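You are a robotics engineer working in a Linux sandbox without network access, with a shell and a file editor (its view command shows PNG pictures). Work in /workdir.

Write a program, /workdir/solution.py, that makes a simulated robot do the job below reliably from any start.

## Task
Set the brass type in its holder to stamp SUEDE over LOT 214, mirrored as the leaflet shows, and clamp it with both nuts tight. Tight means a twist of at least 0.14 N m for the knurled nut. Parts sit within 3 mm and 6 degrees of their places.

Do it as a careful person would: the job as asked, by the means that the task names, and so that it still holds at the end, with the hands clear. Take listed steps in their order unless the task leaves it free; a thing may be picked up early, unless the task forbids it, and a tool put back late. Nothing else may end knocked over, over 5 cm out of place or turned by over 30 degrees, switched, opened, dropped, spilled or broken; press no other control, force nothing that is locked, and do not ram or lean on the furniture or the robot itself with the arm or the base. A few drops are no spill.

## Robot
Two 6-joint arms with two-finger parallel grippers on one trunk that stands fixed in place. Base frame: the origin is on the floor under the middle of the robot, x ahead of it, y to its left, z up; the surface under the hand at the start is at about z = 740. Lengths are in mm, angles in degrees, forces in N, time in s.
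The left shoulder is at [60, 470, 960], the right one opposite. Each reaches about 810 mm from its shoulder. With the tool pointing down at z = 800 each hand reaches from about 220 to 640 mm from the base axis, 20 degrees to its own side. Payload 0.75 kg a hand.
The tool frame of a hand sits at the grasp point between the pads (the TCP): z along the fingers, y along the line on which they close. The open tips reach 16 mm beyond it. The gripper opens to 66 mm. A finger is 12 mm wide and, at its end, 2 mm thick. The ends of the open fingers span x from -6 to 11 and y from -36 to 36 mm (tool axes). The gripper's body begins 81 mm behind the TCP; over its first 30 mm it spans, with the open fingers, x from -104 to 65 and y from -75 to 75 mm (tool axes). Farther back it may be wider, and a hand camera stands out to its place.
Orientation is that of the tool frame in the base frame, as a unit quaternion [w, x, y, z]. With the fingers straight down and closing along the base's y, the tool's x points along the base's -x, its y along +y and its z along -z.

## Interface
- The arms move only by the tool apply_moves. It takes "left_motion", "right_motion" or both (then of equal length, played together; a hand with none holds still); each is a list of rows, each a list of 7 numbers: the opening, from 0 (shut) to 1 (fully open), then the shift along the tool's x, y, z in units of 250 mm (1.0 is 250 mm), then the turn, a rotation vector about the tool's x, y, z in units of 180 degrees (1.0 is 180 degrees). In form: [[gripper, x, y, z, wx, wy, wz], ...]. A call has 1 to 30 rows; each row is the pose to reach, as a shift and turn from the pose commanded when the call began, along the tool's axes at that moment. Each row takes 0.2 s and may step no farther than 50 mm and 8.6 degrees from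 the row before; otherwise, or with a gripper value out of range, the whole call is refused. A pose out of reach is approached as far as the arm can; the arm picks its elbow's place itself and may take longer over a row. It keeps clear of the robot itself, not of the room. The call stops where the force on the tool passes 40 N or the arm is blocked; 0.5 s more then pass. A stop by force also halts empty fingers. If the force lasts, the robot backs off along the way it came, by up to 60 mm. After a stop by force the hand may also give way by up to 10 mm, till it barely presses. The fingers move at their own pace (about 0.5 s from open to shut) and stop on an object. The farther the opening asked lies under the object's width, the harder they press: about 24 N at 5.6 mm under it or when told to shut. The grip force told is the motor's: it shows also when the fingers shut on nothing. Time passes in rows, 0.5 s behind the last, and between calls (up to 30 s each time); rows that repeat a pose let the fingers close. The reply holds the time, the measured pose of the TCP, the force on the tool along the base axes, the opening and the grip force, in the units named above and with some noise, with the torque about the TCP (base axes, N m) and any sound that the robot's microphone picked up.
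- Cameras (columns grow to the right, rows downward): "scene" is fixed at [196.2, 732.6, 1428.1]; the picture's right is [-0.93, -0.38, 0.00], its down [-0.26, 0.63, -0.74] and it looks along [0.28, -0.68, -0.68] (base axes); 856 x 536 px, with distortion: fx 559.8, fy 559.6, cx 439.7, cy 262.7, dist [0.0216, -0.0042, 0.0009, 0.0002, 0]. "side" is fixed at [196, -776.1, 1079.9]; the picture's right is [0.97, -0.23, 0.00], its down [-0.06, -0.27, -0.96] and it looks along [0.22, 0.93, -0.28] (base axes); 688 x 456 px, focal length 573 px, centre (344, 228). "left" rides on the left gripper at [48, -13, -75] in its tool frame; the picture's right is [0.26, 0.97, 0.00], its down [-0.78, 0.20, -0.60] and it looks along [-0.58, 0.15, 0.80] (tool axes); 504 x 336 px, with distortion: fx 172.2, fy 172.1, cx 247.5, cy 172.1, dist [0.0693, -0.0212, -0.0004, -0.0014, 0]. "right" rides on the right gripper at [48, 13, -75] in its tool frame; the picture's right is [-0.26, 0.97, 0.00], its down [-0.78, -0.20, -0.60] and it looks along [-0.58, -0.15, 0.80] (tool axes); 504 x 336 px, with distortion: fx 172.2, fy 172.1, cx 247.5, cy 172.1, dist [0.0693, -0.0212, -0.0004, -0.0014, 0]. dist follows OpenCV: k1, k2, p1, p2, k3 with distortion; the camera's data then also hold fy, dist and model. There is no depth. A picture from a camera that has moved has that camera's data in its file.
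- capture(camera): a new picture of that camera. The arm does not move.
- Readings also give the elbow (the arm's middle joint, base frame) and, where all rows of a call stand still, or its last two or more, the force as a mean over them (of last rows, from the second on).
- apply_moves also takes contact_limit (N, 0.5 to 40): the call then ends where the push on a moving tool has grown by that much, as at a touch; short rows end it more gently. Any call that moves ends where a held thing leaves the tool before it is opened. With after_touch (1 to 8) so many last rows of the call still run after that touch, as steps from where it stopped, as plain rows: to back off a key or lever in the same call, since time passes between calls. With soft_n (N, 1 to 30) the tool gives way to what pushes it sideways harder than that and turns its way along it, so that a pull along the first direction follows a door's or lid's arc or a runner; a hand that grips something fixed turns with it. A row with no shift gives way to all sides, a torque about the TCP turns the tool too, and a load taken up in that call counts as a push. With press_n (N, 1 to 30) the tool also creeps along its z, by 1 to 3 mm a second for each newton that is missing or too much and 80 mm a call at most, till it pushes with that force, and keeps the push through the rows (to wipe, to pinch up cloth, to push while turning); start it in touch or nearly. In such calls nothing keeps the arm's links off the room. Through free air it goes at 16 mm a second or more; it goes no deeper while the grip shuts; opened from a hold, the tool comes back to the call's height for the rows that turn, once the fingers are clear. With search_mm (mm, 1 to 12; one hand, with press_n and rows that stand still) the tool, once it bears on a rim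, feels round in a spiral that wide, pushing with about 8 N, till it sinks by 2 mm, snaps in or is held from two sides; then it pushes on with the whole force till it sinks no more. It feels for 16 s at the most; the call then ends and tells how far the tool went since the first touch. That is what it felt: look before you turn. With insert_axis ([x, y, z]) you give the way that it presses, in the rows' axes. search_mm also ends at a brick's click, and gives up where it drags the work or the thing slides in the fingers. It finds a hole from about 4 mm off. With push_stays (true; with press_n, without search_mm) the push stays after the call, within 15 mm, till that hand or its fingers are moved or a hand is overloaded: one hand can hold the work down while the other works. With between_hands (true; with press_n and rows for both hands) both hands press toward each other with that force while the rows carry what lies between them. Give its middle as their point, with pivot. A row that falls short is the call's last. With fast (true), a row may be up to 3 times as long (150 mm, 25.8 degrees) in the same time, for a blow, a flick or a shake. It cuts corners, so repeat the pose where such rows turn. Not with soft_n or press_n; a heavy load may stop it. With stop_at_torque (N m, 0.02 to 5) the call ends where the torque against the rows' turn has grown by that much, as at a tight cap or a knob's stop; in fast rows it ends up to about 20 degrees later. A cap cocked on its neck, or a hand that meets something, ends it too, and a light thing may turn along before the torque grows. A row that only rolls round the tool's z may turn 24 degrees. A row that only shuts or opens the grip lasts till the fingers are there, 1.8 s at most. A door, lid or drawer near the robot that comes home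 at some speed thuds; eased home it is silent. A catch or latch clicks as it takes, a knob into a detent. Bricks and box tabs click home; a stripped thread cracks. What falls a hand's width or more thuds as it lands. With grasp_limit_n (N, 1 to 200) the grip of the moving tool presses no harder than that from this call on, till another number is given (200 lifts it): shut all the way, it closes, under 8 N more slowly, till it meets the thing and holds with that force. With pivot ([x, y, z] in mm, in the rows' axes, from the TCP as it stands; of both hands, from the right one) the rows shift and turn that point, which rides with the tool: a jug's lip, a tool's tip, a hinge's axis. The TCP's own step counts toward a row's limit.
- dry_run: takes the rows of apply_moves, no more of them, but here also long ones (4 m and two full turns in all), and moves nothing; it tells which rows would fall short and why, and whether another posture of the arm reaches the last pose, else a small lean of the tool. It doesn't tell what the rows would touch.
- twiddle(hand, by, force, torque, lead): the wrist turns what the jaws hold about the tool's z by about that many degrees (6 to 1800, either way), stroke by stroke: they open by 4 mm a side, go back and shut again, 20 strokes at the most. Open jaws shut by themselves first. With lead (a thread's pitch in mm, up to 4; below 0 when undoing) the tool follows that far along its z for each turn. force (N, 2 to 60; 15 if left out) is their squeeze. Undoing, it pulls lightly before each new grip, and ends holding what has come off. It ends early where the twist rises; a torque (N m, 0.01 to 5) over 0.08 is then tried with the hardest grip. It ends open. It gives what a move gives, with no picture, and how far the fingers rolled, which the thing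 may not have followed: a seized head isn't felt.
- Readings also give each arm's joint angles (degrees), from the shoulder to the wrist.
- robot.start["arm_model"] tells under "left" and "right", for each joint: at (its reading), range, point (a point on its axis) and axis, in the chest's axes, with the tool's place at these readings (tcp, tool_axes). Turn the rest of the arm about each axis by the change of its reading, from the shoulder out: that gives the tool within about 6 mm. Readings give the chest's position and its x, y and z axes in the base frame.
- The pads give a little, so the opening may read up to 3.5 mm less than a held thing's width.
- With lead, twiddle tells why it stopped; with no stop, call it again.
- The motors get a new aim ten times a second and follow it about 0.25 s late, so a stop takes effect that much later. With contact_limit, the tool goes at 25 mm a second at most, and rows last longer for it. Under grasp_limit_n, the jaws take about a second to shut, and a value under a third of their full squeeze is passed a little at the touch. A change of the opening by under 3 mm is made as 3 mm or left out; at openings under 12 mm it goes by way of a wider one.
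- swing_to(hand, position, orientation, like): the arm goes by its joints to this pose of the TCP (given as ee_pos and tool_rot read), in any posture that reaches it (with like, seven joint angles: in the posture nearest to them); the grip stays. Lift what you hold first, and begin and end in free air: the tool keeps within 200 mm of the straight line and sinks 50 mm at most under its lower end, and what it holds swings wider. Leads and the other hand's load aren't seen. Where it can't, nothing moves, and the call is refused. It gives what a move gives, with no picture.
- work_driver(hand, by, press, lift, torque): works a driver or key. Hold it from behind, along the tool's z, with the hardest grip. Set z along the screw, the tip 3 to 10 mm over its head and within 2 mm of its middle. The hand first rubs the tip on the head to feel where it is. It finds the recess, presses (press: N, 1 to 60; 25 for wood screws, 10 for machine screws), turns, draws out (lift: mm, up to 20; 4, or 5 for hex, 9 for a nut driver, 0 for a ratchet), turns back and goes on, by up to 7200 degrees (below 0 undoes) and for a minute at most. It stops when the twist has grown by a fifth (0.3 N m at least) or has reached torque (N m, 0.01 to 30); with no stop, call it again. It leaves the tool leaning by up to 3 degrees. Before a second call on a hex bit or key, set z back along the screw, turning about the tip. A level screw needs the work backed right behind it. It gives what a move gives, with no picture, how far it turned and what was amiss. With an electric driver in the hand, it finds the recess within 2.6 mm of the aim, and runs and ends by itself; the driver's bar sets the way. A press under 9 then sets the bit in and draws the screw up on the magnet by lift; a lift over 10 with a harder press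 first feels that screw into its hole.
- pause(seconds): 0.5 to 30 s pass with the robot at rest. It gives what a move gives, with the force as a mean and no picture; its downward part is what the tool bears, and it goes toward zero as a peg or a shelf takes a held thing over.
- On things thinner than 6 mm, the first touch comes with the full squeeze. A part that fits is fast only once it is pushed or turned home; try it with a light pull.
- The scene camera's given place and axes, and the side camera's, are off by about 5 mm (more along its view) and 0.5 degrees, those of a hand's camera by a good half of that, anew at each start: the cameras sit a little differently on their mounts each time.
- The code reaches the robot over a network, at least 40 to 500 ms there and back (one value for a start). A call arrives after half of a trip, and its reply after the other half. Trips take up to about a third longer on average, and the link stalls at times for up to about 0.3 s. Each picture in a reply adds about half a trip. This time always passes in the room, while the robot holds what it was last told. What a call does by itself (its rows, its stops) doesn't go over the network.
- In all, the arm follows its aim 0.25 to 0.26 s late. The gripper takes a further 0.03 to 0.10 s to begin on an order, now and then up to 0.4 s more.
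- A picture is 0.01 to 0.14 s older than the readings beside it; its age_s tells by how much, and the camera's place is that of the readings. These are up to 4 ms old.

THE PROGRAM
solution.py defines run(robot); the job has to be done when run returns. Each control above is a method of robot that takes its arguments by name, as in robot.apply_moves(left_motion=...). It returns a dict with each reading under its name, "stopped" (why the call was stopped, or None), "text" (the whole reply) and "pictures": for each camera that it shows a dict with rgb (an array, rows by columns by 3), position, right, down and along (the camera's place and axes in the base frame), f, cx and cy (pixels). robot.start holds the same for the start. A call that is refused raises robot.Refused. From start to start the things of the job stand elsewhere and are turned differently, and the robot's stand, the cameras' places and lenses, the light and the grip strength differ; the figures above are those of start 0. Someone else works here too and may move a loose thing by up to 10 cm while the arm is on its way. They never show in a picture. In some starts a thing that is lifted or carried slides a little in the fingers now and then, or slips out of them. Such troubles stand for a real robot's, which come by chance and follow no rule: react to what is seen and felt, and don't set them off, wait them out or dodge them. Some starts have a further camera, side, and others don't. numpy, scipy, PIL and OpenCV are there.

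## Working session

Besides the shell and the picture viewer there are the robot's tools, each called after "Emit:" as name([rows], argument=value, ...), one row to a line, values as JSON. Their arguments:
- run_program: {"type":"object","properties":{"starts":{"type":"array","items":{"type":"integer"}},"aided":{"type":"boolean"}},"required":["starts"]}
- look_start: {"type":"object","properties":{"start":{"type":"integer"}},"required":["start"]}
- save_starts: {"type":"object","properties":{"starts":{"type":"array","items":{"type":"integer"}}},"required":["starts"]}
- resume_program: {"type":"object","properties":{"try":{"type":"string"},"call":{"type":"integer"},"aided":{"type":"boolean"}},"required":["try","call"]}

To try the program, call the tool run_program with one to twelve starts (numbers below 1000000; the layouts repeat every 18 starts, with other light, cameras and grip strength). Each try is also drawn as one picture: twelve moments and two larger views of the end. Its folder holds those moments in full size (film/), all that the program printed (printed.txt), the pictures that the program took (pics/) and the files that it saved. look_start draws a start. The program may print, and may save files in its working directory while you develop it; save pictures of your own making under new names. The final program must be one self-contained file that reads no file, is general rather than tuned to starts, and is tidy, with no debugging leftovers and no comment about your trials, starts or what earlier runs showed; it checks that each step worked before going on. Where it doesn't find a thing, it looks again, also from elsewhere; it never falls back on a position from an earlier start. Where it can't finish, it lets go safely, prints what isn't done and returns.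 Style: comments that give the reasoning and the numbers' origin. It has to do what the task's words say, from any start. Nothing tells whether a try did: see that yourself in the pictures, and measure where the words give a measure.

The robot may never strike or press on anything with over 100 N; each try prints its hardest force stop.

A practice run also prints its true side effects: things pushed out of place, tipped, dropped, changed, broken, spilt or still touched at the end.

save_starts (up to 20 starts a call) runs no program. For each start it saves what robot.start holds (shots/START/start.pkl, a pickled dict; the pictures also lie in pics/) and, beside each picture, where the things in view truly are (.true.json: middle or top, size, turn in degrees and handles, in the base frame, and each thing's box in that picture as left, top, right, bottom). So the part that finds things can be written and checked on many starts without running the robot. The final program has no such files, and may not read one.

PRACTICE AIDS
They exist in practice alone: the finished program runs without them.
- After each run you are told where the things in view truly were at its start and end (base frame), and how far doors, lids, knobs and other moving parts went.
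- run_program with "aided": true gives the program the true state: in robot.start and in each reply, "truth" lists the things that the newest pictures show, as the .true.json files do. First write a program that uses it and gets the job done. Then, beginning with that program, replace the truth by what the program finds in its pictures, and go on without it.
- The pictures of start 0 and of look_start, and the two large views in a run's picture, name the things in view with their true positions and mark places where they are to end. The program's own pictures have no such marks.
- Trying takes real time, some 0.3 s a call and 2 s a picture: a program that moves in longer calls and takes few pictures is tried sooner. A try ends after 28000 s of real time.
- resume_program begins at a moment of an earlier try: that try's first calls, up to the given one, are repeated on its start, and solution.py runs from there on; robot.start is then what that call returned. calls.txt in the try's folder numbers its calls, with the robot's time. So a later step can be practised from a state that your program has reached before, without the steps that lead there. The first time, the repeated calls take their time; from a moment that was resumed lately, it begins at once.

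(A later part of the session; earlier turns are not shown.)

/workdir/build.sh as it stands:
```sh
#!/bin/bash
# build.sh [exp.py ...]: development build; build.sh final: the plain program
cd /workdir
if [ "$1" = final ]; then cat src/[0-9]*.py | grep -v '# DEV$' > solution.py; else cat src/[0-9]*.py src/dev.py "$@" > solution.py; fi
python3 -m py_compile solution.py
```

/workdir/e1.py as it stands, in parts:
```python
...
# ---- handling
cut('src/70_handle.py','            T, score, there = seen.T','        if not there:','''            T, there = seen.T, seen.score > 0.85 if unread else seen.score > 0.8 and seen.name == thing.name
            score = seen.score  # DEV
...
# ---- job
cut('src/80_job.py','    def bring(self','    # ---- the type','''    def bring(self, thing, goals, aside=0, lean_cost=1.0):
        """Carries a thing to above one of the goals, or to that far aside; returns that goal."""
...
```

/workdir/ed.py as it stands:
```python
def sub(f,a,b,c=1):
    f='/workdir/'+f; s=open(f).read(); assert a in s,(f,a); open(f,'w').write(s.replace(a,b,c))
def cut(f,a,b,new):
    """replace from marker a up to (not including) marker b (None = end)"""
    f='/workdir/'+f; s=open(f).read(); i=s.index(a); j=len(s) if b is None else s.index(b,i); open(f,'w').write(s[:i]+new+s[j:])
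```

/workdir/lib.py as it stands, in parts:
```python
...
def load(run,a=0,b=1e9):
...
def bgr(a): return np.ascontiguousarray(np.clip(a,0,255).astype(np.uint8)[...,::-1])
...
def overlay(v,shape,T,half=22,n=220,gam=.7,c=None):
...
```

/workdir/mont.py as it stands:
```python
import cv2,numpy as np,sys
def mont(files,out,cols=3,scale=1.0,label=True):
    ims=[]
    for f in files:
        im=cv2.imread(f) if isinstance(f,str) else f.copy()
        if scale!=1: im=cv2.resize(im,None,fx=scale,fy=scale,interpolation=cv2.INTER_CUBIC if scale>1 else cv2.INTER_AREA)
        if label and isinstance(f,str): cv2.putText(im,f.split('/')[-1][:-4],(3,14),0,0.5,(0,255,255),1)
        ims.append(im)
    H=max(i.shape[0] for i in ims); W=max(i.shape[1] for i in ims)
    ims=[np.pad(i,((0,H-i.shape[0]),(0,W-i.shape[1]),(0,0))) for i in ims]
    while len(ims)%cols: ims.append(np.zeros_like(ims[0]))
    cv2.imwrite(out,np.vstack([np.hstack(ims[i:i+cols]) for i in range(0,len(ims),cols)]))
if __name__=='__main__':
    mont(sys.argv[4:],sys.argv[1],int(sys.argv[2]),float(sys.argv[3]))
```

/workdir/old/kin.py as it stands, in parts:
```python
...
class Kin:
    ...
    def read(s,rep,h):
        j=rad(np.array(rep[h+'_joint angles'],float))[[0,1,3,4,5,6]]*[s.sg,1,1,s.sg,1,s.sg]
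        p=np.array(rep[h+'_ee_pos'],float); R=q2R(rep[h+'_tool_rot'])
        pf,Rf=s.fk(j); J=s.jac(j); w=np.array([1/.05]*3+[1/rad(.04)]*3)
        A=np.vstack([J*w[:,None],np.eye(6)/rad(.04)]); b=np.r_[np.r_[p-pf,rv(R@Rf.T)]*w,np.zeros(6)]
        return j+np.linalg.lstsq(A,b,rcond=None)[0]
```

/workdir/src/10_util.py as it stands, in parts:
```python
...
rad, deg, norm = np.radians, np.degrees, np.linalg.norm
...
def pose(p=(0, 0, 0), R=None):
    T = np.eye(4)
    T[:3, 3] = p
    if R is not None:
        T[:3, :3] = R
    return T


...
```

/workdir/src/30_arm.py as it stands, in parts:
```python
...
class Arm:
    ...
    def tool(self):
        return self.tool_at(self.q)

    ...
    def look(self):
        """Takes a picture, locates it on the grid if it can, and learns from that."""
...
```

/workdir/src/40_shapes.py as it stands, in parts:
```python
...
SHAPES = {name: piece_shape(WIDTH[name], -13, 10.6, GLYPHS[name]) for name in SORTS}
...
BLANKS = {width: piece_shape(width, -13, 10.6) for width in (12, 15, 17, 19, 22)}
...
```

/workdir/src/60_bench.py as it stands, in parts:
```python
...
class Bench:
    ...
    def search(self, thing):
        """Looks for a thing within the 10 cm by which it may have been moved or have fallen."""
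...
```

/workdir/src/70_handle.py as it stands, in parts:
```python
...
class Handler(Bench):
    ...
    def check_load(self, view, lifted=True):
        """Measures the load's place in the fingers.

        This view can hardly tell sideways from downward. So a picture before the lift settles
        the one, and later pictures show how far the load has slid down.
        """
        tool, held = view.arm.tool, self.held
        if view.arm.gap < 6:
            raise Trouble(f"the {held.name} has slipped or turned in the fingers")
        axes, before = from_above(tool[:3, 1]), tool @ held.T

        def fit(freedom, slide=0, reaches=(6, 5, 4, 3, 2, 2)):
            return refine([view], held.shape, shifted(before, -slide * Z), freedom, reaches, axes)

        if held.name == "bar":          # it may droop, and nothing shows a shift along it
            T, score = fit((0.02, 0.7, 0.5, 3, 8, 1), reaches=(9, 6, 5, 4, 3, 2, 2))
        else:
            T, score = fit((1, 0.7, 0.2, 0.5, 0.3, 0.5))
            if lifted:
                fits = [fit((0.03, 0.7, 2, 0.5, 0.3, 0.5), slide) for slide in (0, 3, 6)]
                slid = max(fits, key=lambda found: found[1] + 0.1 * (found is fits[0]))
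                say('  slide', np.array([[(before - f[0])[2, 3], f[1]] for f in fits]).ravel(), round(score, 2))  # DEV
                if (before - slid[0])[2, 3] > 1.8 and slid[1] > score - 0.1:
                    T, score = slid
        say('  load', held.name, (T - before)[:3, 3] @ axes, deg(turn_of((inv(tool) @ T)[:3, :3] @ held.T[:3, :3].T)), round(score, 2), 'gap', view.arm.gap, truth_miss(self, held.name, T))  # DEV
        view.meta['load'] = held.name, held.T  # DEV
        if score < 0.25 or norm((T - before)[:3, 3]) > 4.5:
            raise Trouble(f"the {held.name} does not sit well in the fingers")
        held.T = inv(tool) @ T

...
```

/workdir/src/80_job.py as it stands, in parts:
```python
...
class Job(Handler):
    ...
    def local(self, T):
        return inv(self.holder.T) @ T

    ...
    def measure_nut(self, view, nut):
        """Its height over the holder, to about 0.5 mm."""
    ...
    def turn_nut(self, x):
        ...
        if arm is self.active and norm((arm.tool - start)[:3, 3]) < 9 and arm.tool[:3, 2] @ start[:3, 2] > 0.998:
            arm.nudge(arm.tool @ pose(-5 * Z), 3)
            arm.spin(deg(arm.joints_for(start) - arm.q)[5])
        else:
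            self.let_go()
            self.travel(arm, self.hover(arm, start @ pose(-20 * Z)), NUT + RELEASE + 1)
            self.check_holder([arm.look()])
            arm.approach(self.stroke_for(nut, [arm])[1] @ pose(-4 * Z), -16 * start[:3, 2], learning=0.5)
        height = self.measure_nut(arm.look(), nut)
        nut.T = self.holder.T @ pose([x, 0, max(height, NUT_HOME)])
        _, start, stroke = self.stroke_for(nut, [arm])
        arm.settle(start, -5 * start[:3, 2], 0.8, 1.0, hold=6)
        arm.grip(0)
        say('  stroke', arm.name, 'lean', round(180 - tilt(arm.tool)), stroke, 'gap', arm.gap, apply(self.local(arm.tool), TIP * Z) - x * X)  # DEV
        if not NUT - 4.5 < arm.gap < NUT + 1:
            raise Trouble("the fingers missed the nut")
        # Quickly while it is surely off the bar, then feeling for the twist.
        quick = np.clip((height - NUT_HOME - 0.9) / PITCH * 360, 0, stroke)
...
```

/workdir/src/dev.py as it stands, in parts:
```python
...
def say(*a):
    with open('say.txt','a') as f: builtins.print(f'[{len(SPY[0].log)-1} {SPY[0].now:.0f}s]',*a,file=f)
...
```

Emit:
run_program(starts=[9,11,12,13], aided=true)

```text
start 9: the program ran to its end; ended at 1336 s after 680 calls; force stops 0; side effects: none; picture: runs/050_start9/film.png
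truly, at the start (base frame, mm): type holder middle [369.0, 76.0, 759.0], turned -99.0 degrees; brass type middle [336.0, -232.0, 753.0], turned -13.0 degrees; brass type middle [496.0, 358.0, 753.0], turned 56.0 degrees; brass type middle [489.0, 81.0, 753.0], turned 109.0 degrees; brass type middle [286.0, 295.0, 753.0], turned -76.0 degrees; brass type middle [333.0, 234.0, 753.0], turned -116.0 degrees; brass type middle [403.0, -135.0, 763.0], turned 126.0 degrees; brass type middle [554.0, 205.0, 753.0], turned -174.0 degrees; brass type middle [551.0, -149.0, 753.0], turned -150.0 degrees; spacer block middle [556.0, 325.0, 750.0], turned 149.0 degrees; brass type middle [284.0, 405.0, 753.0], turned -85.0 degrees; brass type middle [291.0, -218.0, 753.0], turned 176.0 degrees; brass type middle [612.0, -180.0, 753.0], turned 111.0 degrees; clamp bar middle [555.0, 62.0, 758.0], turned -97.0 degrees; knurled nut middle [332.0, 297.0, 744.0], turned -20.0 degrees; knurled nut middle [318.0, -103.0, 744.0], turned 46.0 degrees
truly, at the end (base frame, mm): type holder middle [367.0, 78.0, 759.0], turned -97.0 degrees; brass type middle [385.0, 34.0, 769.0], turned -97.0 degrees; brass type middle [387.0, 54.0, 769.0], turned -97.0 degrees; brass type middle [395.0, 116.0, 769.0], turned -97.0 degrees; brass type middle [392.0, 95.0, 769.0], turned -97.0 degrees; brass type middle [390.0, 75.0, 769.0], turned -97.0 degrees; brass type middle [345.0, 36.0, 769.0], turned -97.0 degrees; brass type middle [347.0, 53.0, 769.0], turned -97.0 degrees; brass type middle [349.0, 70.0, 769.0], turned -97.0 degrees; spacer block middle [351.0, 82.0, 766.0], turned 83.0 degrees; brass type middle [352.0, 94.0, 769.0], turned -97.0 degrees; brass type middle [354.0, 108.0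, 769.0], turned 83.0 degrees; brass type middle [356.0, 122.0, 769.0], turned -97.0 degrees; clamp bar middle [371.0, 77.0, 767.0], turned -97.0 degrees; knurled nut middle [380.0, 159.0, 774.0], turned -148.0 degrees; knurled nut middle [360.0, -4.0, 774.0], turned 11.0 degrees

start 11: the program ran to its end; ended at 1188 s after 527 calls; force stops 0; side effects: none; picture: runs/050_start11/film.png
truly, at the start (base frame, mm): type holder middle [419.0, 88.0, 759.0], turned -173.0 degrees; brass type middle [413.0, 182.0, 753.0], turned 6.0 degrees; brass type middle [577.0, 283.0, 753.0], turned -160.0 degrees; brass type middle [504.0, -167.0, 753.0], turned -91.0 degrees; brass type middle [550.0, 452.0, 751.0], turned -45.0 degrees; brass type middle [446.0, 343.0, 763.0], turned 113.0 degrees; brass type middle [543.0, -42.0, 753.0], turned 107.0 degrees; brass type middle [602.0, 400.0, 753.0], turned 11.0 degrees; brass type middle [401.0, -45.0, 763.0], turned -79.0 degrees; spacer block middle [382.0, 232.0, 750.0], turned 172.0 degrees; brass type middle [633.0, 345.0, 753.0], turned 38.0 degrees; brass type middle [332.0, -52.0, 753.0], turned 7.0 degrees; brass type middle [497.0, 217.0, 753.0], turned -119.0 degrees; clamp bar middle [576.0, 137.0, 758.0], turned -83.0 degrees; knurled nut middle [368.0, 462.0, 744.0], turned -52.0 degrees; knurled nut middle [586.0, -107.0, 744.0], turned 148.0 degrees
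truly, at the end (base frame, mm): type holder middle [419.0, 88.0, 759.0], turned -173.0 degrees; brass type middle [380.0, 60.0, 769.0], turned -174.0 degrees; brass type middle [400.0, 63.0, 769.0], turned -174.0 degrees; brass type middle [420.0, 65.0, 769.0], turned -174.0 degrees; brass type middle [441.0, 68.0, 769.0], turned -174.0 degrees; brass type middle [462.0, 70.0, 769.0], turned -173.0 degrees; brass type middle [373.0, 99.0, 769.0], turned -173.0 degrees; brass type middle [389.0, 101.0, 769.0], turned 7.0 degrees; brass type middle [406.0, 103.0, 769.0], turned -173.0 degrees; spacer block middle [384.0, 227.0, 750.0], turned 169.0 degrees; brass type middle [633.0, 345.0, 753.0], turned 38.0 degrees; brass type middle [332.0, -52.0, 753.0], turned 7.0 degrees; brass type middle [497.0, 217.0, 753.0], turned -119.0 degrees; clamp bar middle [576.0, 137.0, 758.0], turned -83.0 degrees; knurled nut middle [368.0, 462.0, 744.0], turned -52.0 degrees; knurled nut middle [586.0, -107.0, 744.0], turned 148.0 degrees
Not done: setting the type, laying on the bar, tightening the first nut, tightening the second nut (the spacer does not sit well in the fingers).

start 12: the program ran to its end; ended at 2123 s after 969 calls; force stops 0; side effects: none; picture: runs/050_start12/film.png
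truly, at the start (base frame, mm): type holder middle [478.0, 115.0, 759.0], turned -91.0 degrees; brass type middle [570.0, -53.0, 753.0], turned 106.0 degrees; brass type middle [401.0, 173.0, 753.0], turned -55.0 degrees; brass type middle [617.0, -50.0, 753.0], turned 33.0 degrees; brass type middle [625.0, 367.0, 753.0], turned 16.0 degrees; brass type middle [636.0, 417.0, 753.0], turned 53.0 degrees; brass type middle [338.0, -191.0, 753.0], turned -35.0 degrees; brass type middle [595.0, 287.0, 753.0], turned 126.0 degrees; brass type middle [357.0, -46.0, 753.0], turned 103.0 degrees; spacer block middle [396.0, 35.0, 750.0], turned -100.0 degrees; brass type middle [388.0, 231.0, 753.0], turned 24.0 degrees; brass type middle [547.0, -71.0, 746.0], turned -64.0 degrees; brass type middle [372.0, 114.0, 753.0], turned -107.0 degrees; clamp bar middle [569.0, 121.0, 758.0], turned -84.0 degrees; knurled nut middle [450.0, 359.0, 754.0], turned -66.0 degrees; knurled nut middle [574.0, -109.0, 744.0], turned 144.0 degrees
truly, at the end (base frame, mm): type holder middle [479.0, 115.0, 759.0], turned -91.0 degrees; brass type middle [501.0, 72.0, 769.0], turned -91.0 degrees; brass type middle [501.0, 93.0, 769.0], turned -91.0 degrees; brass type middle [501.0, 113.0, 769.0], turned -91.0 degrees; brass type middle [502.0, 134.0, 769.0], turned -91.0 degrees; brass type middle [502.0, 155.0, 769.0], turned -91.0 degrees; brass type middle [462.0, 71.0, 769.0], turned -91.0 degrees; brass type middle [462.0, 87.0, 769.0], turned 89.0 degrees; brass type middle [462.0, 104.0, 769.0], turned -91.0 degrees; spacer block middle [462.0, 117.0, 766.0], turned -91.0 degrees; brass type middle [463.0, 129.0, 769.0], turned -91.0 degrees; brass type middle [463.0,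 143.0, 769.0], turned 89.0 degrees; brass type middle [463.0, 157.0, 769.0], turned -91.0 degrees; clamp bar middle [482.0, 114.0, 767.0], turned -91.0 degrees; knurled nut middle [483.0, 197.0, 774.0], turned 146.0 degrees; knurled nut middle [480.0, 33.0, 774.0], turned 115.0 degrees

start 13: the program ran to its end; ended at 1487 s after 723 calls; force stops 0; side effects: none; picture: runs/050_start13/film.png
truly, at the start (base frame, mm): type holder middle [422.0, 130.0, 759.0], turned -77.0 degrees; brass type middle [371.0, -57.0, 763.0], turned -47.0 degrees; brass type middle [523.0, 454.0, 753.0], turned 19.0 degrees; brass type middle [578.0, -172.0, 753.0], turned -32.0 degrees; brass type middle [505.0, 326.0, 753.0], turned -111.0 degrees; brass type middle [552.0, 405.0, 753.0], turned -11.0 degrees; brass type middle [541.0, -108.0, 753.0], turned -167.0 degrees; brass type middle [554.0, 315.0, 753.0], turned -153.0 degrees; brass type middle [522.0, 11.0, 753.0], turned 4.0 degrees; spacer block middle [336.0, 312.0, 750.0], turned 8.0 degrees; brass type middle [308.0, 154.0, 753.0], turned -144.0 degrees; brass type middle [322.0, -112.0, 753.0], turned -122.0 degrees; brass type middle [536.0, -42.0, 753.0], turned -155.0 degrees; clamp bar middle [545.0, 147.0, 758.0], turned -84.0 degrees; knurled nut middle [432.0, 488.0, 744.0], turned 148.0 degrees; knurled nut middle [489.0, -235.0, 744.0], turned -76.0 degrees
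truly, at the end (base frame, mm): type holder middle [422.0, 129.0, 759.0], turned -77.0 degrees; brass type middle [454.0, 94.0, 769.0], turned -77.0 degrees; brass type middle [449.0, 114.0, 769.0], turned -77.0 degrees; brass type middle [435.0, 174.0, 769.0], turned -76.0 degrees; brass type middle [440.0, 154.0, 769.0], turned -77.0 degrees; brass type middle [445.0, 134.0, 769.0], turned -77.0 degrees; brass type middle [416.0, 83.0, 769.0], turned -77.0 degrees; brass type middle [413.0, 99.0, 769.0], turned -77.0 degrees; brass type middle [409.0, 115.0, 769.0], turned -77.0 degrees; spacer block middle [405.0, 127.0, 766.0], turned 103.0 degrees; brass type middle [403.0, 139.0, 769.0], turned -77.0 degrees; brass type middle [400.0, 153.0, 769.0], turned -77.0 degrees; brass type middle [396.0, 166.0, 769.0], turned -77.0 degrees; clamp bar middle [425.0, 130.0, 767.0], turned -77.0 degrees; knurled nut middle [406.0, 210.0, 774.0], turned 4.0 degrees; knurled nut middle [444.0, 50.0, 774.0], turned 79.0 degrees
```

```bash
cd /workdir; python3 summ.py 050 | cut -c1-200; grep -n "PIECE spacer" -A14 runs/050_start11/say.txt | head -50 | cut -c1-190
```

```text
== 050_start9 [680 1335s] 
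   [348 771s]   bar [ 82.23   0.92   2.51 -81.76   0.42   3.48] 0.48 true[-0.37  0.11 -0.53] yaw -0 tilt 1/0
   sts [0.04 0.05 0.07 0.08 0.06 0.13 0.14 0.12 0.16 0.18 0.26 0.31] 19.7
   tightening the se | [656 1285s] TROUBLE the left arm was stopped: stopped in row 5 (left hand): the held thing left the tool; the commanded pose is now the measured one
   [674 1324s] twists [0. 0. 0. 0.08 0.15 0.12 0.31 0.35] 19.7
   min scores: load 0.35 holder 0.53 nut 0.39 | spots 32 grasps 16 overs 20 strokes 15
== 050_start11 [527 1188s] Not done: setting the type, laying on the bar, tightening the first nut, tightening the second nut (the spacer does not sit well in the fingers).
    D | [197 476s] TROUBLE the type is not where it was expected
    E | [233 564s] TROUBLE the E is not where it was expected
    spacer | [334 788s] TROUBLE the spacer does not sit well in the fingers
    spacer | [360 838s] TROUBLE the spacer does not sit well in the fingers
    spacer | [387 894s] TROUBLE the spacer does not sit well in the fingers
    spacer | [413 950s] TROUBLE the spacer does not sit well in the fingers
    spacer | [439 1006s] TROUBLE the spacer does not sit well in the fingers
    spacer | [465 1054s] TROUBLE the spacer does not sit well in the fingers
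    spacer | [491 1110s] TROUBLE the spacer does not sit well in the fingers
    spacer | [518 1167s] TROUBLE the spacer does not sit well in the fingers
   min scores: load 0.13 holder 0.60 nut - | spots 62 grasps 18 overs 10 strokes 0
== 050_start12 [969 2123s] 
   [242 637s] load L [ 0. -0.06 2.79] [-0.06 0.04 -0.07] 0.56 gap 13.9 true[-0.42 -0.12 0.74] yaw 0 tilt 0/1
    T | [271 701s] TROUBLE the T is not where it was expected
   [487 1216s]   bar [ 82.11   0.6    2.89 -81.89   0.36   2.66] 0.58 true[ 0.88  0.5  -0.76] yaw 0 tilt 1/0
   sts [ 0. 0.06 -0.01 0.02 0.17 0.13 0.13 0.21 0.22 0.33 0.41 0.3 ] 19.4
   ists [0.1 0.04 0.08 0.08 0.12 0.21 0.12 0.21 0.17 0.25 0.25 0.3 ] 19.4
   min scores: load 0.39 holder 0.64 nut 0.42 | spots 33 grasps 22 overs 28 strokes 32
== 050_start13 [723 1487s] 
    E | [154 356s] TROUBLE the right arm was stopped: stopped in row 6 (right hand): the held thing left the tool; the commanded pose is now the measured one
   [191 442s] load E [0. 0.03 2.29] [0.07 0.07 0.03] 0.64 gap 15.0 true[0.58 0.01 0.28] yaw -0 tilt 0/1
   [243 556s] load O [ 0. -0.02 3.27] [ 0.16 0.07 -0.07] 0.63 gap 15.0 true[0.68 0.37 0.13] yaw -0 tilt 1/3
   [412 921s]   bar [ 81.58  -0.5    3.4  -82.42   0.22   2.61] 0.45 true[ 0.08 -0.21 -0.38] yaw 0 tilt 1/0
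   ts [ 0.07 0.07 0.03 -0.01 0.06 0.09 0.09 0.12 0.14 0.2 0.22 0.28] 19.2
   s [ 0.12 0.13 -0.01 0.02 0.14 0.05 0.24 0.16 0.18 0.16 0.24 0.35] 19.5
   min scores: load 0.38 holder 0.50 nut 0.45 | spots 34 grasps 21 overs 20 strokes 14
171:[327 774s] PIECE spacer
172-[329 778s]   confirm spacer [0.19 0.19 0.  ] 0.55 True true[ 0.73  0.96 -0.01] yaw -1 tilt 0/0
173-[333 788s]   grasp spacer left lean 0 width 16.0 gap 14.8 final True [ 0.01 -0.3  -0.33]
174-[334 788s]   load spacer [-0.16 -0.15 -0.  ] [ 0.01 -0.    0.  ] 0.2 gap 14.8 true[-0.04  0.79 -0.  ] yaw -0 tilt 0/0
175-[334 788s] TROUBLE the spacer does not sit well in the fingers
176-[354 827s]   spot spacer [364.71 213.42] ('spacer', array([364.55, 213.02, 749.99]), 0, np.float64(0.53))
177-[354 827s]   spot spacer [302.71 113.42] False
178-[354 827s]   spot spacer [316.71 127.42] False
179-[354 827s]   spot spacer [364.43 213.37] False
180:[354 827s] PIECE spacer
181-[356 830s]   confirm spacer [0.17 0.17 0.  ] 0.58 True true[ 0.1   0.48 -0.  ] yaw -1 tilt 0/0
182-[359 838s]   grasp spacer left lean 0 width 16.0 gap 14.8 final True [1.6  0.48 0.09]
183-[360 838s]   load spacer [ 0.28 -0.16  0.01] [ 0.01 -0.01  0.  ] 0.13 gap 14.8 true[0.08 0.78 0.6 ] yaw -0 tilt 0/0
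184-[360 838s] TROUBLE the spacer does not sit well in the fingers
185-[380 877s]   spot spacer [364.71 211.42] ('spacer', array([364.66, 211.71, 750.  ]), 0, np.float64(0.49))
186-[380 877s]   spot spacer [328.71 179.42] False
187-[380 877s]   spot spacer [310.71 199.42] False
188-[380 877s]   spot spacer [364.78 212.23] False
189:[380 877s] PIECE spacer
190-[383 886s]   confirm spacer [0.35 0.01 0.  ] 0.56 True true[0.39 1.02 0.01] yaw 0 tilt 0/0
191-[386 894s]   grasp spacer left lean 0 width 16.0 gap 14.8 final True [ 1.29  0.23 -0.63]
192-[387 894s]   load spacer [ 0.38 -0.18  0.01] [-0.   -0.   -0.01] 0.21 gap 14.8 true[0.21 0.46 0.54] yaw -0 tilt 0/0
193-[387 894s] TROUBLE the spacer does not sit well in the fingers
194-[407 936s]   spot spacer [364.71 211.42] ('spacer', array([364.66, 210.82, 749.99]), 0, np.float64(0.53))
195-[407 936s]   spot spacer [318.71 271.42] False
196-[407 936s]   spot spacer [364.38 211.16] False
197:[407 936s] PIECE spacer
198-[409 943s]   confirm spacer [0.02 0.19 0.  ] 0.56 True true[ 0.07  0.31 -0.01] yaw -0 tilt 0/0
199-[412 950s]   grasp spacer left lean 0 width 16.0 gap 14.8 final True [ 1.79  0.66 -0.53]
200-[413 950s]   load spacer [ 0.07 -0.1   0.  ] [ 0.01  0.   -0.  ] 0.16 gap 14.8 true[-0.16  0.3   0.33] yaw -0 tilt 0/0
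201-[413 950s] TROUBLE the spacer does not sit well in the fingers
202-[433 991s]   spot spacer [366.71 209.42] ('spacer', array([366.06, 209.54, 749.99]), 0, np.float64(0.54))
203-[433 991s]   spot spacer [408.71 287.42] False
204-[433 991s]   spot spacer [402.71 241.42] False
205-[433 991s]   spot spacer [366.06 209.94] False
206:[433 991s] PIECE spacer
207-[435 999s]   confirm spacer [-0.26  0.23  0.  ] 0.55 True true[ 0.19  0.07 -0.01] yaw -1 tilt 0/0
208-[438 1006s]   grasp spacer left lean 0 width 16.0 gap 14.8 final True [ 2.6   0.59 -0.17]
209-[439 1006s]   load spacer [ 0.08 -0.15  0.  ] [ 0.01 -0.01 -0.01] 0.13 gap 14.8 true[-0.38  1.01  0.4 ] yaw 0 tilt 0/0
210-[439 1006s] TROUBLE the spacer does not sit well in the fingers
211-[459 1044s]   spot spacer [366.71 209.42] ('spacer', array([366.01, 209.19, 749.99]), 0, np.float64(0.54))
212-[459 1044s]   spot spacer [310.71 153.42] False
213-[459 1044s]   spot spacer [396.71 117.42] False
214-[459 1044s]   spot spacer [365.67 209.42] False
215:[459 1044s] PIECE spacer
216-[461 1047s]   confirm spacer [0.01 0.04 0.  ] 0.58 True true[ 0.4   0.54 -0.  ] yaw -0 tilt 0/0
217-[464 1054s]   grasp spacer left lean 0 width 16.0 gap 14.8 final True [ 1.34  0.56 -0.  ]
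218-[465 1054s]   load spacer [0.28 0.01 0.  ] [ 0.   -0.   -0.01] 0.17 gap 14.8 true[0.02 0.19 0.27] yaw -0 tilt 0/0
219-[465 1054s] TROUBLE the spacer does not sit well in the fingers
220-[485 1095s]   spot spacer [366.71 207.42] ('spacer', array([366.52, 208.61, 750.  ]), 0, np.float64(0.55))
```

```bash
cd /workdir && cat > m63.py <<'E'
exec(open('/workdir/lib.py').read())
ims=[]
for c in map(int,sys.argv[2:]):
    d,V=load(sys.argv[1],c,c); v=V[0]; name,H=v.load; sh=SHAPES.get(name,BLANKS[17])
    ims.append(np.hstack([overlay(v,None,v.tool@H,26,200),overlay(v,sh,v.tool@H,26,200)]))
cv2.imwrite('o.png',np.hstack(ims))
E
python3 m63.py 050_start11 334 360; grep -h "load spacer" runs/0{35,39,42,45,50}*/say.txt | awk '{for(i=1;i<=NF;i++) if($i=="gap") printf "%s ",$(i-1)}'; echo; sed -n '/^\[19[0-9] /p;/^\[2[23][0-9] /p' runs/050_start11/say.txt | cut -c1-180;  sed -n '/^\[2[67][0-9] /p' runs/050_start12/say.txt | cut -c1-180; sed -n '/^\[6[4-8][0-9] /p' runs/050_start9/say.txt | cut -c1-180
```

```text
0.61 0.62 0.49 0.64 0.27] 0.24] 0.31] 0.04] 0.14] 0.22] 0.24] 0.29] 0.64 0.56 0.67 0.42 0.47 0.57 0.58 0.62 0.62 0.67 0.73 0.34 0.34 0.35 0.41 0.79 0.74 0.48 0.49 0.49 0.58 0.53 0.82 0.63 0.28 0.34 0.41 0.2 0.13 0.21 0.16 0.13 0.17 0.2 0.19 0.39 0.47 0.4 0.38 0.58 0.51 0.35 0.74 0.46 
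[192 468s]   slide [-0.58  0.71  2.83  0.53  4.13  0.47] 0.79
[192 468s]   load type [ 0.42 -0.04  0.01] [ 0.01 -0.01 -0.04] 0.79 gap 15.2 true[0.77 0.75 0.77] yaw -1 tilt 30/29
[197 476s]   confirm type [-1.1  -0.66  0.  ] 0.82 False true[0.35 0.6  0.  ] yaw -1 tilt 0/0
[197 476s] TROUBLE the type is not where it was expected
[225 542s]   over [-8.56  0.11  9.42] down [-7.15 -0.17  1.05] trim [ 0.96 -0.95  1.87]
[226 543s]   slid [-3.23  0.47  0.71]
[229 547s]   holder [ 0.58 -0.05] 0.06 0.69 [True]
[229 547s]   seated D [-2.06 -0.24  0.61] 0.8 -1.0 0.64 0.8 1
[229 547s] PIECE E
[233 564s]   confirm E [10.06 -0.47 -0.  ] 0.36 False true[-36.74 -54.8   -0.04] yaw -0 tilt 0/0
[233 564s] TROUBLE the E is not where it was expected
[260 679s]   slide [-0.18  0.7  -0.08  0.7   0.01  0.7 ] 0.69
[260 679s]   load O [-0.07 -0.06 -0.  ] [ 0.11 -0.06 -0.07] 0.69 gap 15.0 true[0.87 0.24 0.52] yaw -1 tilt 0/0
[260 679s]   holder [0.12 0.05] 0.07 0.76 [True]
[262 683s]   slide [-0.11  0.75 -0.02  0.75  0.1   0.75] 0.75
[262 683s]   load O [-0.02  0.   -0.02] [-0.03 -0.09 -0.16] 0.75 gap 15.0 true[ 0.36  0.35 -0.05] yaw -1 tilt 0/0
[262 683s]   holder [ 0.01 -0.02] 0.03 0.76 [True]
[265 691s]   over [-5.62 -0.73  9.35] down [-6.11 -0.57  1.95] trim [ 0.28 -1.02  0.84]
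[266 693s]   slid [ 0.35 -0.71  0.85]
[269 697s]   holder [-0.01  0.04] 0.03 0.77 [True]
[269 697s]   seated O [-0.01  0.12  0.56] 2.3 -0.1 0.78 0.98 1
[269 697s] PIECE T
[271 701s]   confirm T [ 1.49  8.57 -0.  ] 0.31 False true[ 8.11 71.62 -0.  ] yaw -6 tilt 0/0
[271 701s] TROUBLE the T is not where it was expected
[641 1254s]   holder [0.04 0.02] 0.03 0.63 [True]
[641 1254s]   nut [-82.03  -0.11  11.91] 0.45 true[-0.69  0.24  0.28] yaw 39 tilt 0/0
[643 1260s]   stroke left lean 0 320 gap 19.7 [-0.05  0.56  8.73]
[651 1273s]   holder [-0.03 -0.02] -0.04 0.61 [True]
[651 1273s]   nut [-82.03  -0.08  11.56] 0.45 true[-0.64  0.21  0.92] yaw -7 tilt 0/0
[653 1279s]   stroke left lean 0 320 gap 19.7 [-0.25  0.17  8.13]
[656 1285s] TROUBLE the left arm was stopped: stopped in row 5 (left hand): the held thing left the tool; the commanded pose is now the measured one
[663 1303s]   holder [-2.45  1.56] 1.62 0.53 [True]
[665 1306s]   holder [-0.06  0.24] -0.02 0.61 [True]
[665 1306s]   nut [-81.96  -0.11   9.38] 0.44 true[-0.45  0.26 -1.29] yaw 50 tilt 0/0
[669 1319s]   stroke left lean 0 320 gap 20.8 [-0.33  0.25  7.02]
[674 1324s]   twists [0.   0.   0.   0.08 0.15 0.12 0.31 0.35] 19.7
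[676 1326s]   holder [ 0.03 -0.15] -0.02 0.58 [True]
[676 1326s]   nut [-81.98  -0.08   8.88] 0.48 true[-0.37  0.12 -1.8 ] yaw 51 tilt 0/0
[680 1335s] END cpu 43 MB 563
```

View /workdir/o.png

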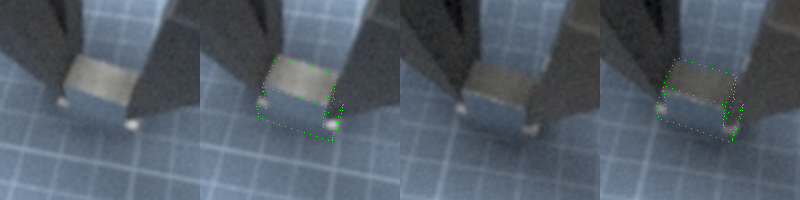

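```bash
cd /workdir && cat > m64.py <<'E'
import re,glob,numpy as np,pickle
np.set_printoptions(precision=2,suppress=True,linewidth=200)
for f in sorted(glob.glob('runs/04[2-9]*/say.txt')+glob.glob('runs/0[5-9]*/say.txt')):
    H=[];S=[];h=None
    for l in open(f):
        if 'STEP' in l and H: H=[];S=[]
        m=re.search(r'  nut \[ *(\S+) +(\S+) +([-\d.]+)',l)
        if m: h=float(m.group(3))
        m=re.search(r'stroke \w+ lean (\d+) (\d+)',l)
        if m: H.append(h); S.append(int(m.group(2))); lean=m.group(1)
        if 'twists [' in l and H:
            t=np.r_[0,np.cumsum(S)[:-1]]/360
            print(f[5:-8],'lean',lean,len(H),'last',H[-1],S[-1],'h0',(np.array(H)+t)[::max(1,len(H)//10)],'turned %.2f..%.2f'%(t[-1],t[-1]+S[-1]/360))
E
python3 m64.py
```

```text
042_start1 lean 0 7 last 9.86 320 h0 [15.31 15.07 15.22 15.21 15.58 16.26 15.19] turned 5.33..6.22
042_start1 lean 0 7 last 10.17 320 h0 [15.02 14.97 14.98 15.11 15.26 15.54 15.5 ] turned 5.33..6.22
042_start5 lean 0 8 last 9.11 320 h0 [15.31 15.31 15.5  15.4  15.49 15.37 15.2  15.33] turned 6.22..7.11
042_start5 lean 0 8 last 9.67 320 h0 [15.74 15.59 15.64 15.77 16.25 16.86 16.65 15.89] turned 6.22..7.11
043_start17 lean 0 7 last 10.27 320 h0 [15.52 15.27 15.32 15.4  15.65 16.02 15.6 ] turned 5.33..6.22
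044_start17 lean 19 49 last 9.26 40 h0 [15.3  15.22 15.24 15.13 15.08 14.97 15.02 15.03 14.93 14.81 14.66 14.54 14.59] turned 5.33..5.44
045_start10 lean 0 7 last 9.61 320 h0 [15.05 15.09 15.15 15.56 15.83 15.28 14.94] turned 5.33..6.22
045_start10 lean 0 7 last 9.27 320 h0 [14.65 14.57 14.66 14.8  14.98 14.87 14.6 ] turned 5.33..6.22
045_start6 lean 10 25 last 9.17 84 h0 [15.14 15.1  15.13 15.03 15.04 15.15 15.12 15.12 14.9  15.01 14.87 14.75 14.77] turned 5.60..5.83
045_start8 lean 4 7 last 9.82 320 h0 [15.09 14.87 14.68 14.81 15.1  15.21 15.15] turned 5.33..6.22
045_start8 lean 0 7 last 9.61 320 h0 [14.84 14.95 14.82 15.12 15.31 15.27 14.94] turned 5.33..6.22
048_start6 lean 0 7 last 10.37 320 h0 [15.77 15.67 15.32 15.61 15.69 16.12 15.7 ] turned 5.33..6.22
050_start12 lean 10 25 last 8.97 88 h0 [15.22 15.22 15.14 15.11 15.1  15.04 15.05 15.07 15.18 15.2  14.92 14.81 14.84] turned 5.87..6.11
050_start12 lean 0 7 last 9.62 320 h0 [15.16 15.   14.95 15.18 15.25 14.94 14.95] turned 5.33..6.22
050_start13 lean 0 7 last 10.41 320 h0 [15.5  15.52 15.33 15.4  15.72 16.15 15.74] turned 5.33..6.22
050_start13 lean 0 7 last 9.74 320 h0 [15.28 15.07 14.95 15.13 15.61 15.4  15.07] turned 5.33..6.22
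050_start9 lean 0 7 last 9.44 320 h0 [14.95 14.93 15.04 15.02 15.13 14.81 14.77] turned 5.33..6.22
050_start9 lean 0 8 last 9.38 320 h0 [15.17 15.54 15.46 15.6  15.89 16.35 16.89 15.6 ] turned 6.22..7.11
```

```bash
cd /workdir && python3 - <<'E'
from ed import *
sub('src/80_job.py','''        height = self.measure_nut(arm.look(), nut)
        nut.T =''','''        # Flush with the stud's tip, a nut looks too high; the turns so far tell better.
        height = min(self.measure_nut(arm.look(), nut), self.local(nut.T)[2, 3] + 0.2)
        nut.T =''')
sub('src/70_handle.py','''        if score < 0.25 or norm((T - before)[:3, 3]) > 4.5:
''','''        if not lifted:                  # polished sides that mirror the mat show few edges
            held.score = score
        if score < min(0.25, 0.6 * held.score) or norm((T - before)[:3, 3]) > 4.5:
''')
E
sed -n '/^\[19[0-9] /p;/^\[2[0-1][0-9] /p' runs/050_start11/say.txt | cut -c1-180; cat > m65.py <<'E'
exec(open('/workdir/lib.py').read())
d,V=load(sys.argv[1],int(sys.argv[2]),int(sys.argv[2])); v=V[0]
c=np.array(list(map(float,sys.argv[3:6])))
cv2.imwrite('o.png',np.hstack([cv2.resize(bgr(v.rgb),None,fx=300/336,fy=300/336),overlay(v,None,pose(c),26,300)]))
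E
```

```text
[192 468s]   slide [-0.58  0.71  2.83  0.53  4.13  0.47] 0.79
[192 468s]   load type [ 0.42 -0.04  0.01] [ 0.01 -0.01 -0.04] 0.79 gap 15.2 true[0.77 0.75 0.77] yaw -1 tilt 30/29
[197 476s]   confirm type [-1.1  -0.66  0.  ] 0.82 False true[0.35 0.6  0.  ] yaw -1 tilt 0/0
[197 476s] TROUBLE the type is not where it was expected
[206 498s]   spot type [412.71 -32.58] False
[206 498s]   spot type [472.71  -6.58] False
[206 498s]   spot type [416.05 -34.04] False
[206 498s] PIECE D
[210 512s]   confirm D [-0.12 -0.11 -0.  ] 0.95 True true[0.37 0.49 0.01] yaw -1 tilt 0/0
[213 520s]   grasp D left lean 22 width 16.0 gap 15.2 final True [-0.7   0.64  0.19]
[214 520s]   load D [ 1.15  0.01 -0.05] [-0.02  0.07 -0.04] 0.69 gap 15.2 true[0.52 0.26 0.01] yaw -0 tilt 0/0
[217 524s]   slide [-1.    0.8  -0.47  0.79  0.28  0.77] 0.78
[217 524s]   load D [ 0.01  0.01 -0.05] [-0.03  0.02  0.07] 0.78 gap 15.2 true[1.06 0.26 0.51] yaw -1 tilt 1/1
[217 524s]   holder [ 0.08 -0.02] 0.04 0.66 [True]
[219 528s]   slide [-1.56  0.75 -1.1   0.74 -0.32  0.72] 0.71
[219 528s]   load D [ 0.01 -0.01 -0.06] [ 0.02  0.04 -0.02] 0.71 gap 15.2 true[0.56 0.84 0.37] yaw -0 tilt 0/1
[219 528s]   holder [-0.1   0.02] -0.01 0.67 [True]
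```

```bash
cd /workdir
./build.sh
```

```text
(no output)
```

Emit:
run_program(starts=[11,14,15,16,35], aided=true)

```text
start 11: the program ran to its end; ended at 1661 s after 839 calls; force stops 0; side effects: none; picture: runs/051_start11/film.png
truly, at the start (base frame, mm): type holder middle [419.0, 88.0, 759.0], turned -173.0 degrees; brass type middle [413.0, 182.0, 753.0], turned 6.0 degrees; brass type middle [577.0, 283.0, 753.0], turned -160.0 degrees; brass type middle [504.0, -167.0, 753.0], turned -91.0 degrees; brass type middle [550.0, 452.0, 751.0], turned -45.0 degrees; brass type middle [446.0, 343.0, 763.0], turned 113.0 degrees; brass type middle [543.0, -42.0, 753.0], turned 107.0 degrees; brass type middle [602.0, 400.0, 753.0], turned 11.0 degrees; brass type middle [401.0, -45.0, 763.0], turned -79.0 degrees; spacer block middle [382.0, 232.0, 750.0], turned 172.0 degrees; brass type middle [633.0, 345.0, 753.0], turned 38.0 degrees; brass type middle [332.0, -52.0, 753.0], turned 7.0 degrees; brass type middle [497.0, 217.0, 753.0], turned -119.0 degrees; clamp bar middle [576.0, 137.0, 758.0], turned -83.0 degrees; knurled nut middle [368.0, 462.0, 744.0], turned -52.0 degrees; knurled nut middle [586.0, -107.0, 744.0], turned 148.0 degrees
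truly, at the end (base frame, mm): type holder middle [419.0, 87.0, 759.0], turned -173.0 degrees; brass type middle [380.0, 60.0, 769.0], turned -173.0 degrees; brass type middle [400.0, 62.0, 769.0], turned -173.0 degrees; brass type middle [462.0, 69.0, 769.0], turned -173.0 degrees; brass type middle [441.0, 67.0, 769.0], turned -173.0 degrees; brass type middle [420.0, 65.0, 769.0], turned -173.0 degrees; brass type middle [373.0, 98.0, 769.0], turned -173.0 degrees; brass type middle [389.0, 100.0, 769.0], turned 7.0 degrees; brass type middle [406.0, 102.0, 769.0], turned -173.0 degrees; spacer block middle [419.0, 104.0, 766.0], turned 7.0 degrees; brass type middle [431.0, 105.0, 769.0], turned -173.0 degrees; brass type middle [444.0, 107.0, 769.0], turned 7.0 degrees; brass type middle [459.0, 108.0, 769.0], turned -173.0 degrees; clamp bar middle [419.0, 84.0, 767.0], turned 7.0 degrees; knurled nut middle [501.0, 93.0, 774.0], turned 9.0 degrees; knurled nut middle [338.0, 75.0, 774.0], turned -71.0 degrees

start 14: the program ran to its end; ended at 1448 s after 747 calls; force stops 0; side effects: none; picture: runs/051_start14/film.png
truly, at the start (base frame, mm): type holder middle [409.0, -38.0, 759.0], turned -91.0 degrees; brass type middle [292.0, -188.0, 753.0], turned -152.0 degrees; brass type middle [297.0, 238.0, 753.0], turned -111.0 degrees; brass type middle [489.0, 30.0, 753.0], turned -175.0 degrees; brass type middle [523.0, 167.0, 753.0], turned -25.0 degrees; brass type middle [489.0, 100.0, 753.0], turned 53.0 degrees; brass type middle [293.0, -254.0, 753.0], turned 36.0 degrees; brass type middle [308.0, 294.0, 753.0], turned -110.0 degrees; brass type middle [513.0, -249.0, 753.0], turned -175.0 degrees; spacer block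 middle [282.0, 53.0, 750.0], turned -127.0 degrees; brass type middle [429.0, 199.0, 763.0], turned 97.0 degrees; brass type middle [632.0, -244.0, 753.0], turned -154.0 degrees; brass type middle [306.0, -55.0, 753.0], turned -47.0 degrees; clamp bar middle [535.0, -30.0, 758.0], turned -90.0 degrees; knurled nut middle [510.0, 227.0, 744.0], turned 137.0 degrees; knurled nut middle [296.0, -360.0, 744.0], turned 129.0 degrees
truly, at the end (base frame, mm): type holder middle [410.0, -38.0, 759.0], turned -91.0 degrees; brass type middle [432.0, -80.0, 769.0], turned -91.0 degrees; brass type middle [432.0, -59.0, 769.0], turned -91.0 degrees; brass type middle [433.0, 3.0, 769.0], turned -91.0 degrees; brass type middle [433.0, -18.0, 769.0], turned -91.0 degrees; brass type middle [432.0, -39.0, 769.0], turned -91.0 degrees; brass type middle [393.0, -82.0, 769.0], turned -91.0 degrees; brass type middle [393.0, -65.0, 769.0], turned -90.0 degrees; brass type middle [393.0, -48.0, 769.0], turned -90.0 degrees; spacer block middle [393.0, -36.0, 766.0], turned 90.0 degrees; brass type middle [393.0, -23.0, 769.0], turned -90.0 degrees; brass type middle [393.0, -10.0, 769.0], turned -90.0 degrees; brass type middle [393.0, 5.0, 769.0], turned -90.0 degrees; clamp bar middle [413.0, -38.0, 767.0], turned -91.0 degrees; knurled nut middle [412.0, -120.0, 774.0], turned 18.0 degrees; knurled nut middle [413.0, 44.0, 774.0], turned 118.0 degrees

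start 15: the program ran to its end; ended at 1384 s after 743 calls; force stops 0; side effects: none; picture: runs/051_start15/film.png
truly, at the start (base frame, mm): type holder middle [457.0, 170.0, 759.0], turned -90.0 degrees; brass type middle [383.0, 106.0, 753.0], turned 147.0 degrees; brass type middle [368.0, 199.0, 753.0], turned 24.0 degrees; brass type middle [526.0, 128.0, 753.0], turned 152.0 degrees; brass type middle [398.0, 530.0, 763.0], turned -79.0 degrees; brass type middle [550.0, 539.0, 753.0], turned 152.0 degrees; brass type middle [376.0, -152.0, 753.0], turned -45.0 degrees; brass type middle [360.0, 311.0, 753.0], turned -177.0 degrees; brass type middle [389.0, 10.0, 753.0], turned 92.0 degrees; spacer block middle [524.0, 67.0, 750.0], turned -162.0 degrees; brass type middle [604.0, 314.0, 753.0], turned -119.0 degrees; brass type middle [514.0, -143.0, 763.0], turned -61.0 degrees; brass type middle [567.0, -74.0, 753.0], turned 152.0 degrees; clamp bar middle [588.0, 121.0, 758.0], turned -83.0 degrees; knurled nut middle [473.0, 304.0, 744.0], turned 143.0 degrees; knurled nut middle [514.0, -81.0, 754.0], turned 15.0 degrees
truly, at the end (base frame, mm): type holder middle [457.0, 170.0, 759.0], turned -90.0 degrees; brass type middle [480.0, 128.0, 769.0], turned -90.0 degrees; brass type middle [480.0, 148.0, 769.0], turned -90.0 degrees; brass type middle [480.0, 211.0, 769.0], turned -90.0 degrees; brass type middle [480.0, 190.0, 769.0], turned -90.0 degrees; brass type middle [480.0, 169.0, 769.0], turned -90.0 degrees; brass type middle [441.0, 125.0, 769.0], turned -90.0 degrees; brass type middle [441.0, 142.0, 769.0], turned -90.0 degrees; brass type middle [441.0, 159.0, 769.0], turned -90.0 degrees; spacer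 block middle [441.0, 171.0, 766.0], turned 90.0 degrees; brass type middle [441.0, 184.0, 769.0], turned -90.0 degrees; brass type middle [441.0, 197.0, 769.0], turned 90.0 degrees; brass type middle [441.0, 212.0, 769.0], turned -90.0 degrees; clamp bar middle [461.0, 169.0, 767.0], turned -90.0 degrees; knurled nut middle [460.0, 88.0, 774.0], turned -29.0 degrees; knurled nut middle [460.0, 252.0, 774.0], turned -145.0 degrees

start 16: the program ran to its end; ended at 1617 s after 747 calls; force stops 0; side effects: none; picture: runs/051_start16/film.png
truly, at the start (base frame, mm): type holder middle [445.0, -16.0, 759.0], turned -88.0 degrees; brass type middle [378.0, -261.0, 763.0], turned -97.0 degrees; brass type middle [514.0, 140.0, 753.0], turned -126.0 degrees; brass type middle [586.0, -286.0, 753.0], turned -131.0 degrees; brass type middle [443.0, 216.0, 763.0], turned -143.0 degrees; brass type middle [278.0, 81.0, 753.0], turned -165.0 degrees; brass type middle [442.0, -157.0, 763.0], turned -52.0 degrees; brass type middle [341.0, 74.0, 753.0], turned 114.0 degrees; brass type middle [539.0, -297.0, 753.0], turned -39.0 degrees; spacer block middle [524.0, 182.0, 750.0], turned 96.0 degrees; brass type middle [472.0, 268.0, 763.0], turned -171.0 degrees; brass type middle [365.0, -91.0, 753.0], turned 38.0 degrees; brass type middle [498.0, -253.0, 748.0], turned 73.0 degrees; clamp bar middle [536.0, -51.0, 758.0], turned -94.0 degrees; knurled nut middle [308.0, 171.0, 744.0], turned -116.0 degrees; knurled nut middle [521.0, -207.0, 744.0], turned -130.0 degrees
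truly, at the end (base frame, mm): type holder middle [445.0, -16.0, 759.0], turned -88.0 degrees; brass type middle [469.0, -58.0, 769.0], turned -88.0 degrees; brass type middle [468.0, -37.0, 769.0], turned -88.0 degrees; brass type middle [466.0, 25.0, 769.0], turned -89.0 degrees; brass type middle [466.0, 4.0, 769.0], turned -89.0 degrees; brass type middle [467.0, -17.0, 769.0], turned -88.0 degrees; brass type middle [429.0, -61.0, 769.0], turned -88.0 degrees; brass type middle [429.0, -45.0, 769.0], turned -88.0 degrees; brass type middle [429.0, -27.0, 769.0], turned -88.0 degrees; spacer block middle [428.0, -15.0, 766.0], turned 92.0 degrees; brass type middle [428.0, -3.0, 769.0], turned -88.0 degrees; brass type middle [427.0, 11.0, 769.0], turned -88.0 degrees; brass type middle [427.0, 25.0, 769.0], turned -88.0 degrees; clamp bar middle [448.0, -16.0, 767.0], turned -88.0 degrees; knurled nut middle [445.0, 66.0, 774.0], turned 16.0 degrees; knurled nut middle [450.0, -98.0, 774.0], turned -65.0 degrees

start 35: the program ran to its end; ended at 2454 s after 1304 calls; force stops 0; side effects: none; picture: runs/051_start35/film.png
truly, at the start (base frame, mm): type holder middle [501.0, 83.0, 759.0], turned 92.0 degrees; brass type middle [421.0, -212.0, 753.0], turned -98.0 degrees; brass type middle [623.0, 258.0, 756.0], turned -142.0 degrees; brass type middle [444.0, -150.0, 753.0], turned -114.0 degrees; brass type middle [422.0, 343.0, 753.0], turned 55.0 degrees; brass type middle [530.0, 373.0, 763.0], turned 89.0 degrees; brass type middle [581.0, -44.0, 753.0], turned 170.0 degrees; brass type middle [388.0, 58.0, 753.0], turned 156.0 degrees; brass type middle [416.0, -73.0, 753.0], turned -92.0 degrees; spacer block middle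 [567.0, 433.0, 760.0], turned -104.0 degrees; brass type middle [579.0, 94.0, 753.0], turned -14.0 degrees; brass type middle [485.0, -56.0, 753.0], turned 88.0 degrees; brass type middle [594.0, -283.0, 763.0], turned 156.0 degrees; clamp bar middle [657.0, 73.0, 758.0], turned -93.0 degrees; knurled nut middle [712.0, 344.0, 744.0], turned -157.0 degrees; knurled nut middle [402.0, -154.0, 744.0], turned 98.0 degrees
truly, at the end (base frame, mm): type holder middle [501.0, 84.0, 759.0], turned 92.0 degrees; brass type middle [477.0, 125.0, 769.0], turned 92.0 degrees; brass type middle [477.0, 104.0, 769.0], turned 92.0 degrees; brass type middle [480.0, 42.0, 769.0], turned 92.0 degrees; brass type middle [479.0, 63.0, 769.0], turned 92.0 degrees; brass type middle [478.0, 84.0, 769.0], turned 92.0 degrees; brass type middle [516.0, 128.0, 769.0], turned 92.0 degrees; brass type middle [517.0, 112.0, 769.0], turned 92.0 degrees; brass type middle [517.0, 95.0, 769.0], turned 92.0 degrees; spacer block middle [518.0, 82.0, 766.0], turned 92.0 degrees; brass type middle [518.0, 70.0, 769.0], turned 92.0 degrees; brass type middle [518.0, 56.0, 769.0], turned 92.0 degrees; brass type middle [519.0, 42.0, 769.0], turned 92.0 degrees; clamp bar middle [498.0, 83.0, 767.0], turned 92.0 degrees; knurled nut middle [495.0, 165.0, 774.0], turned -60.0 degrees; knurled nut middle [500.0, 1.0, 774.0], turned -41.0 degrees
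```

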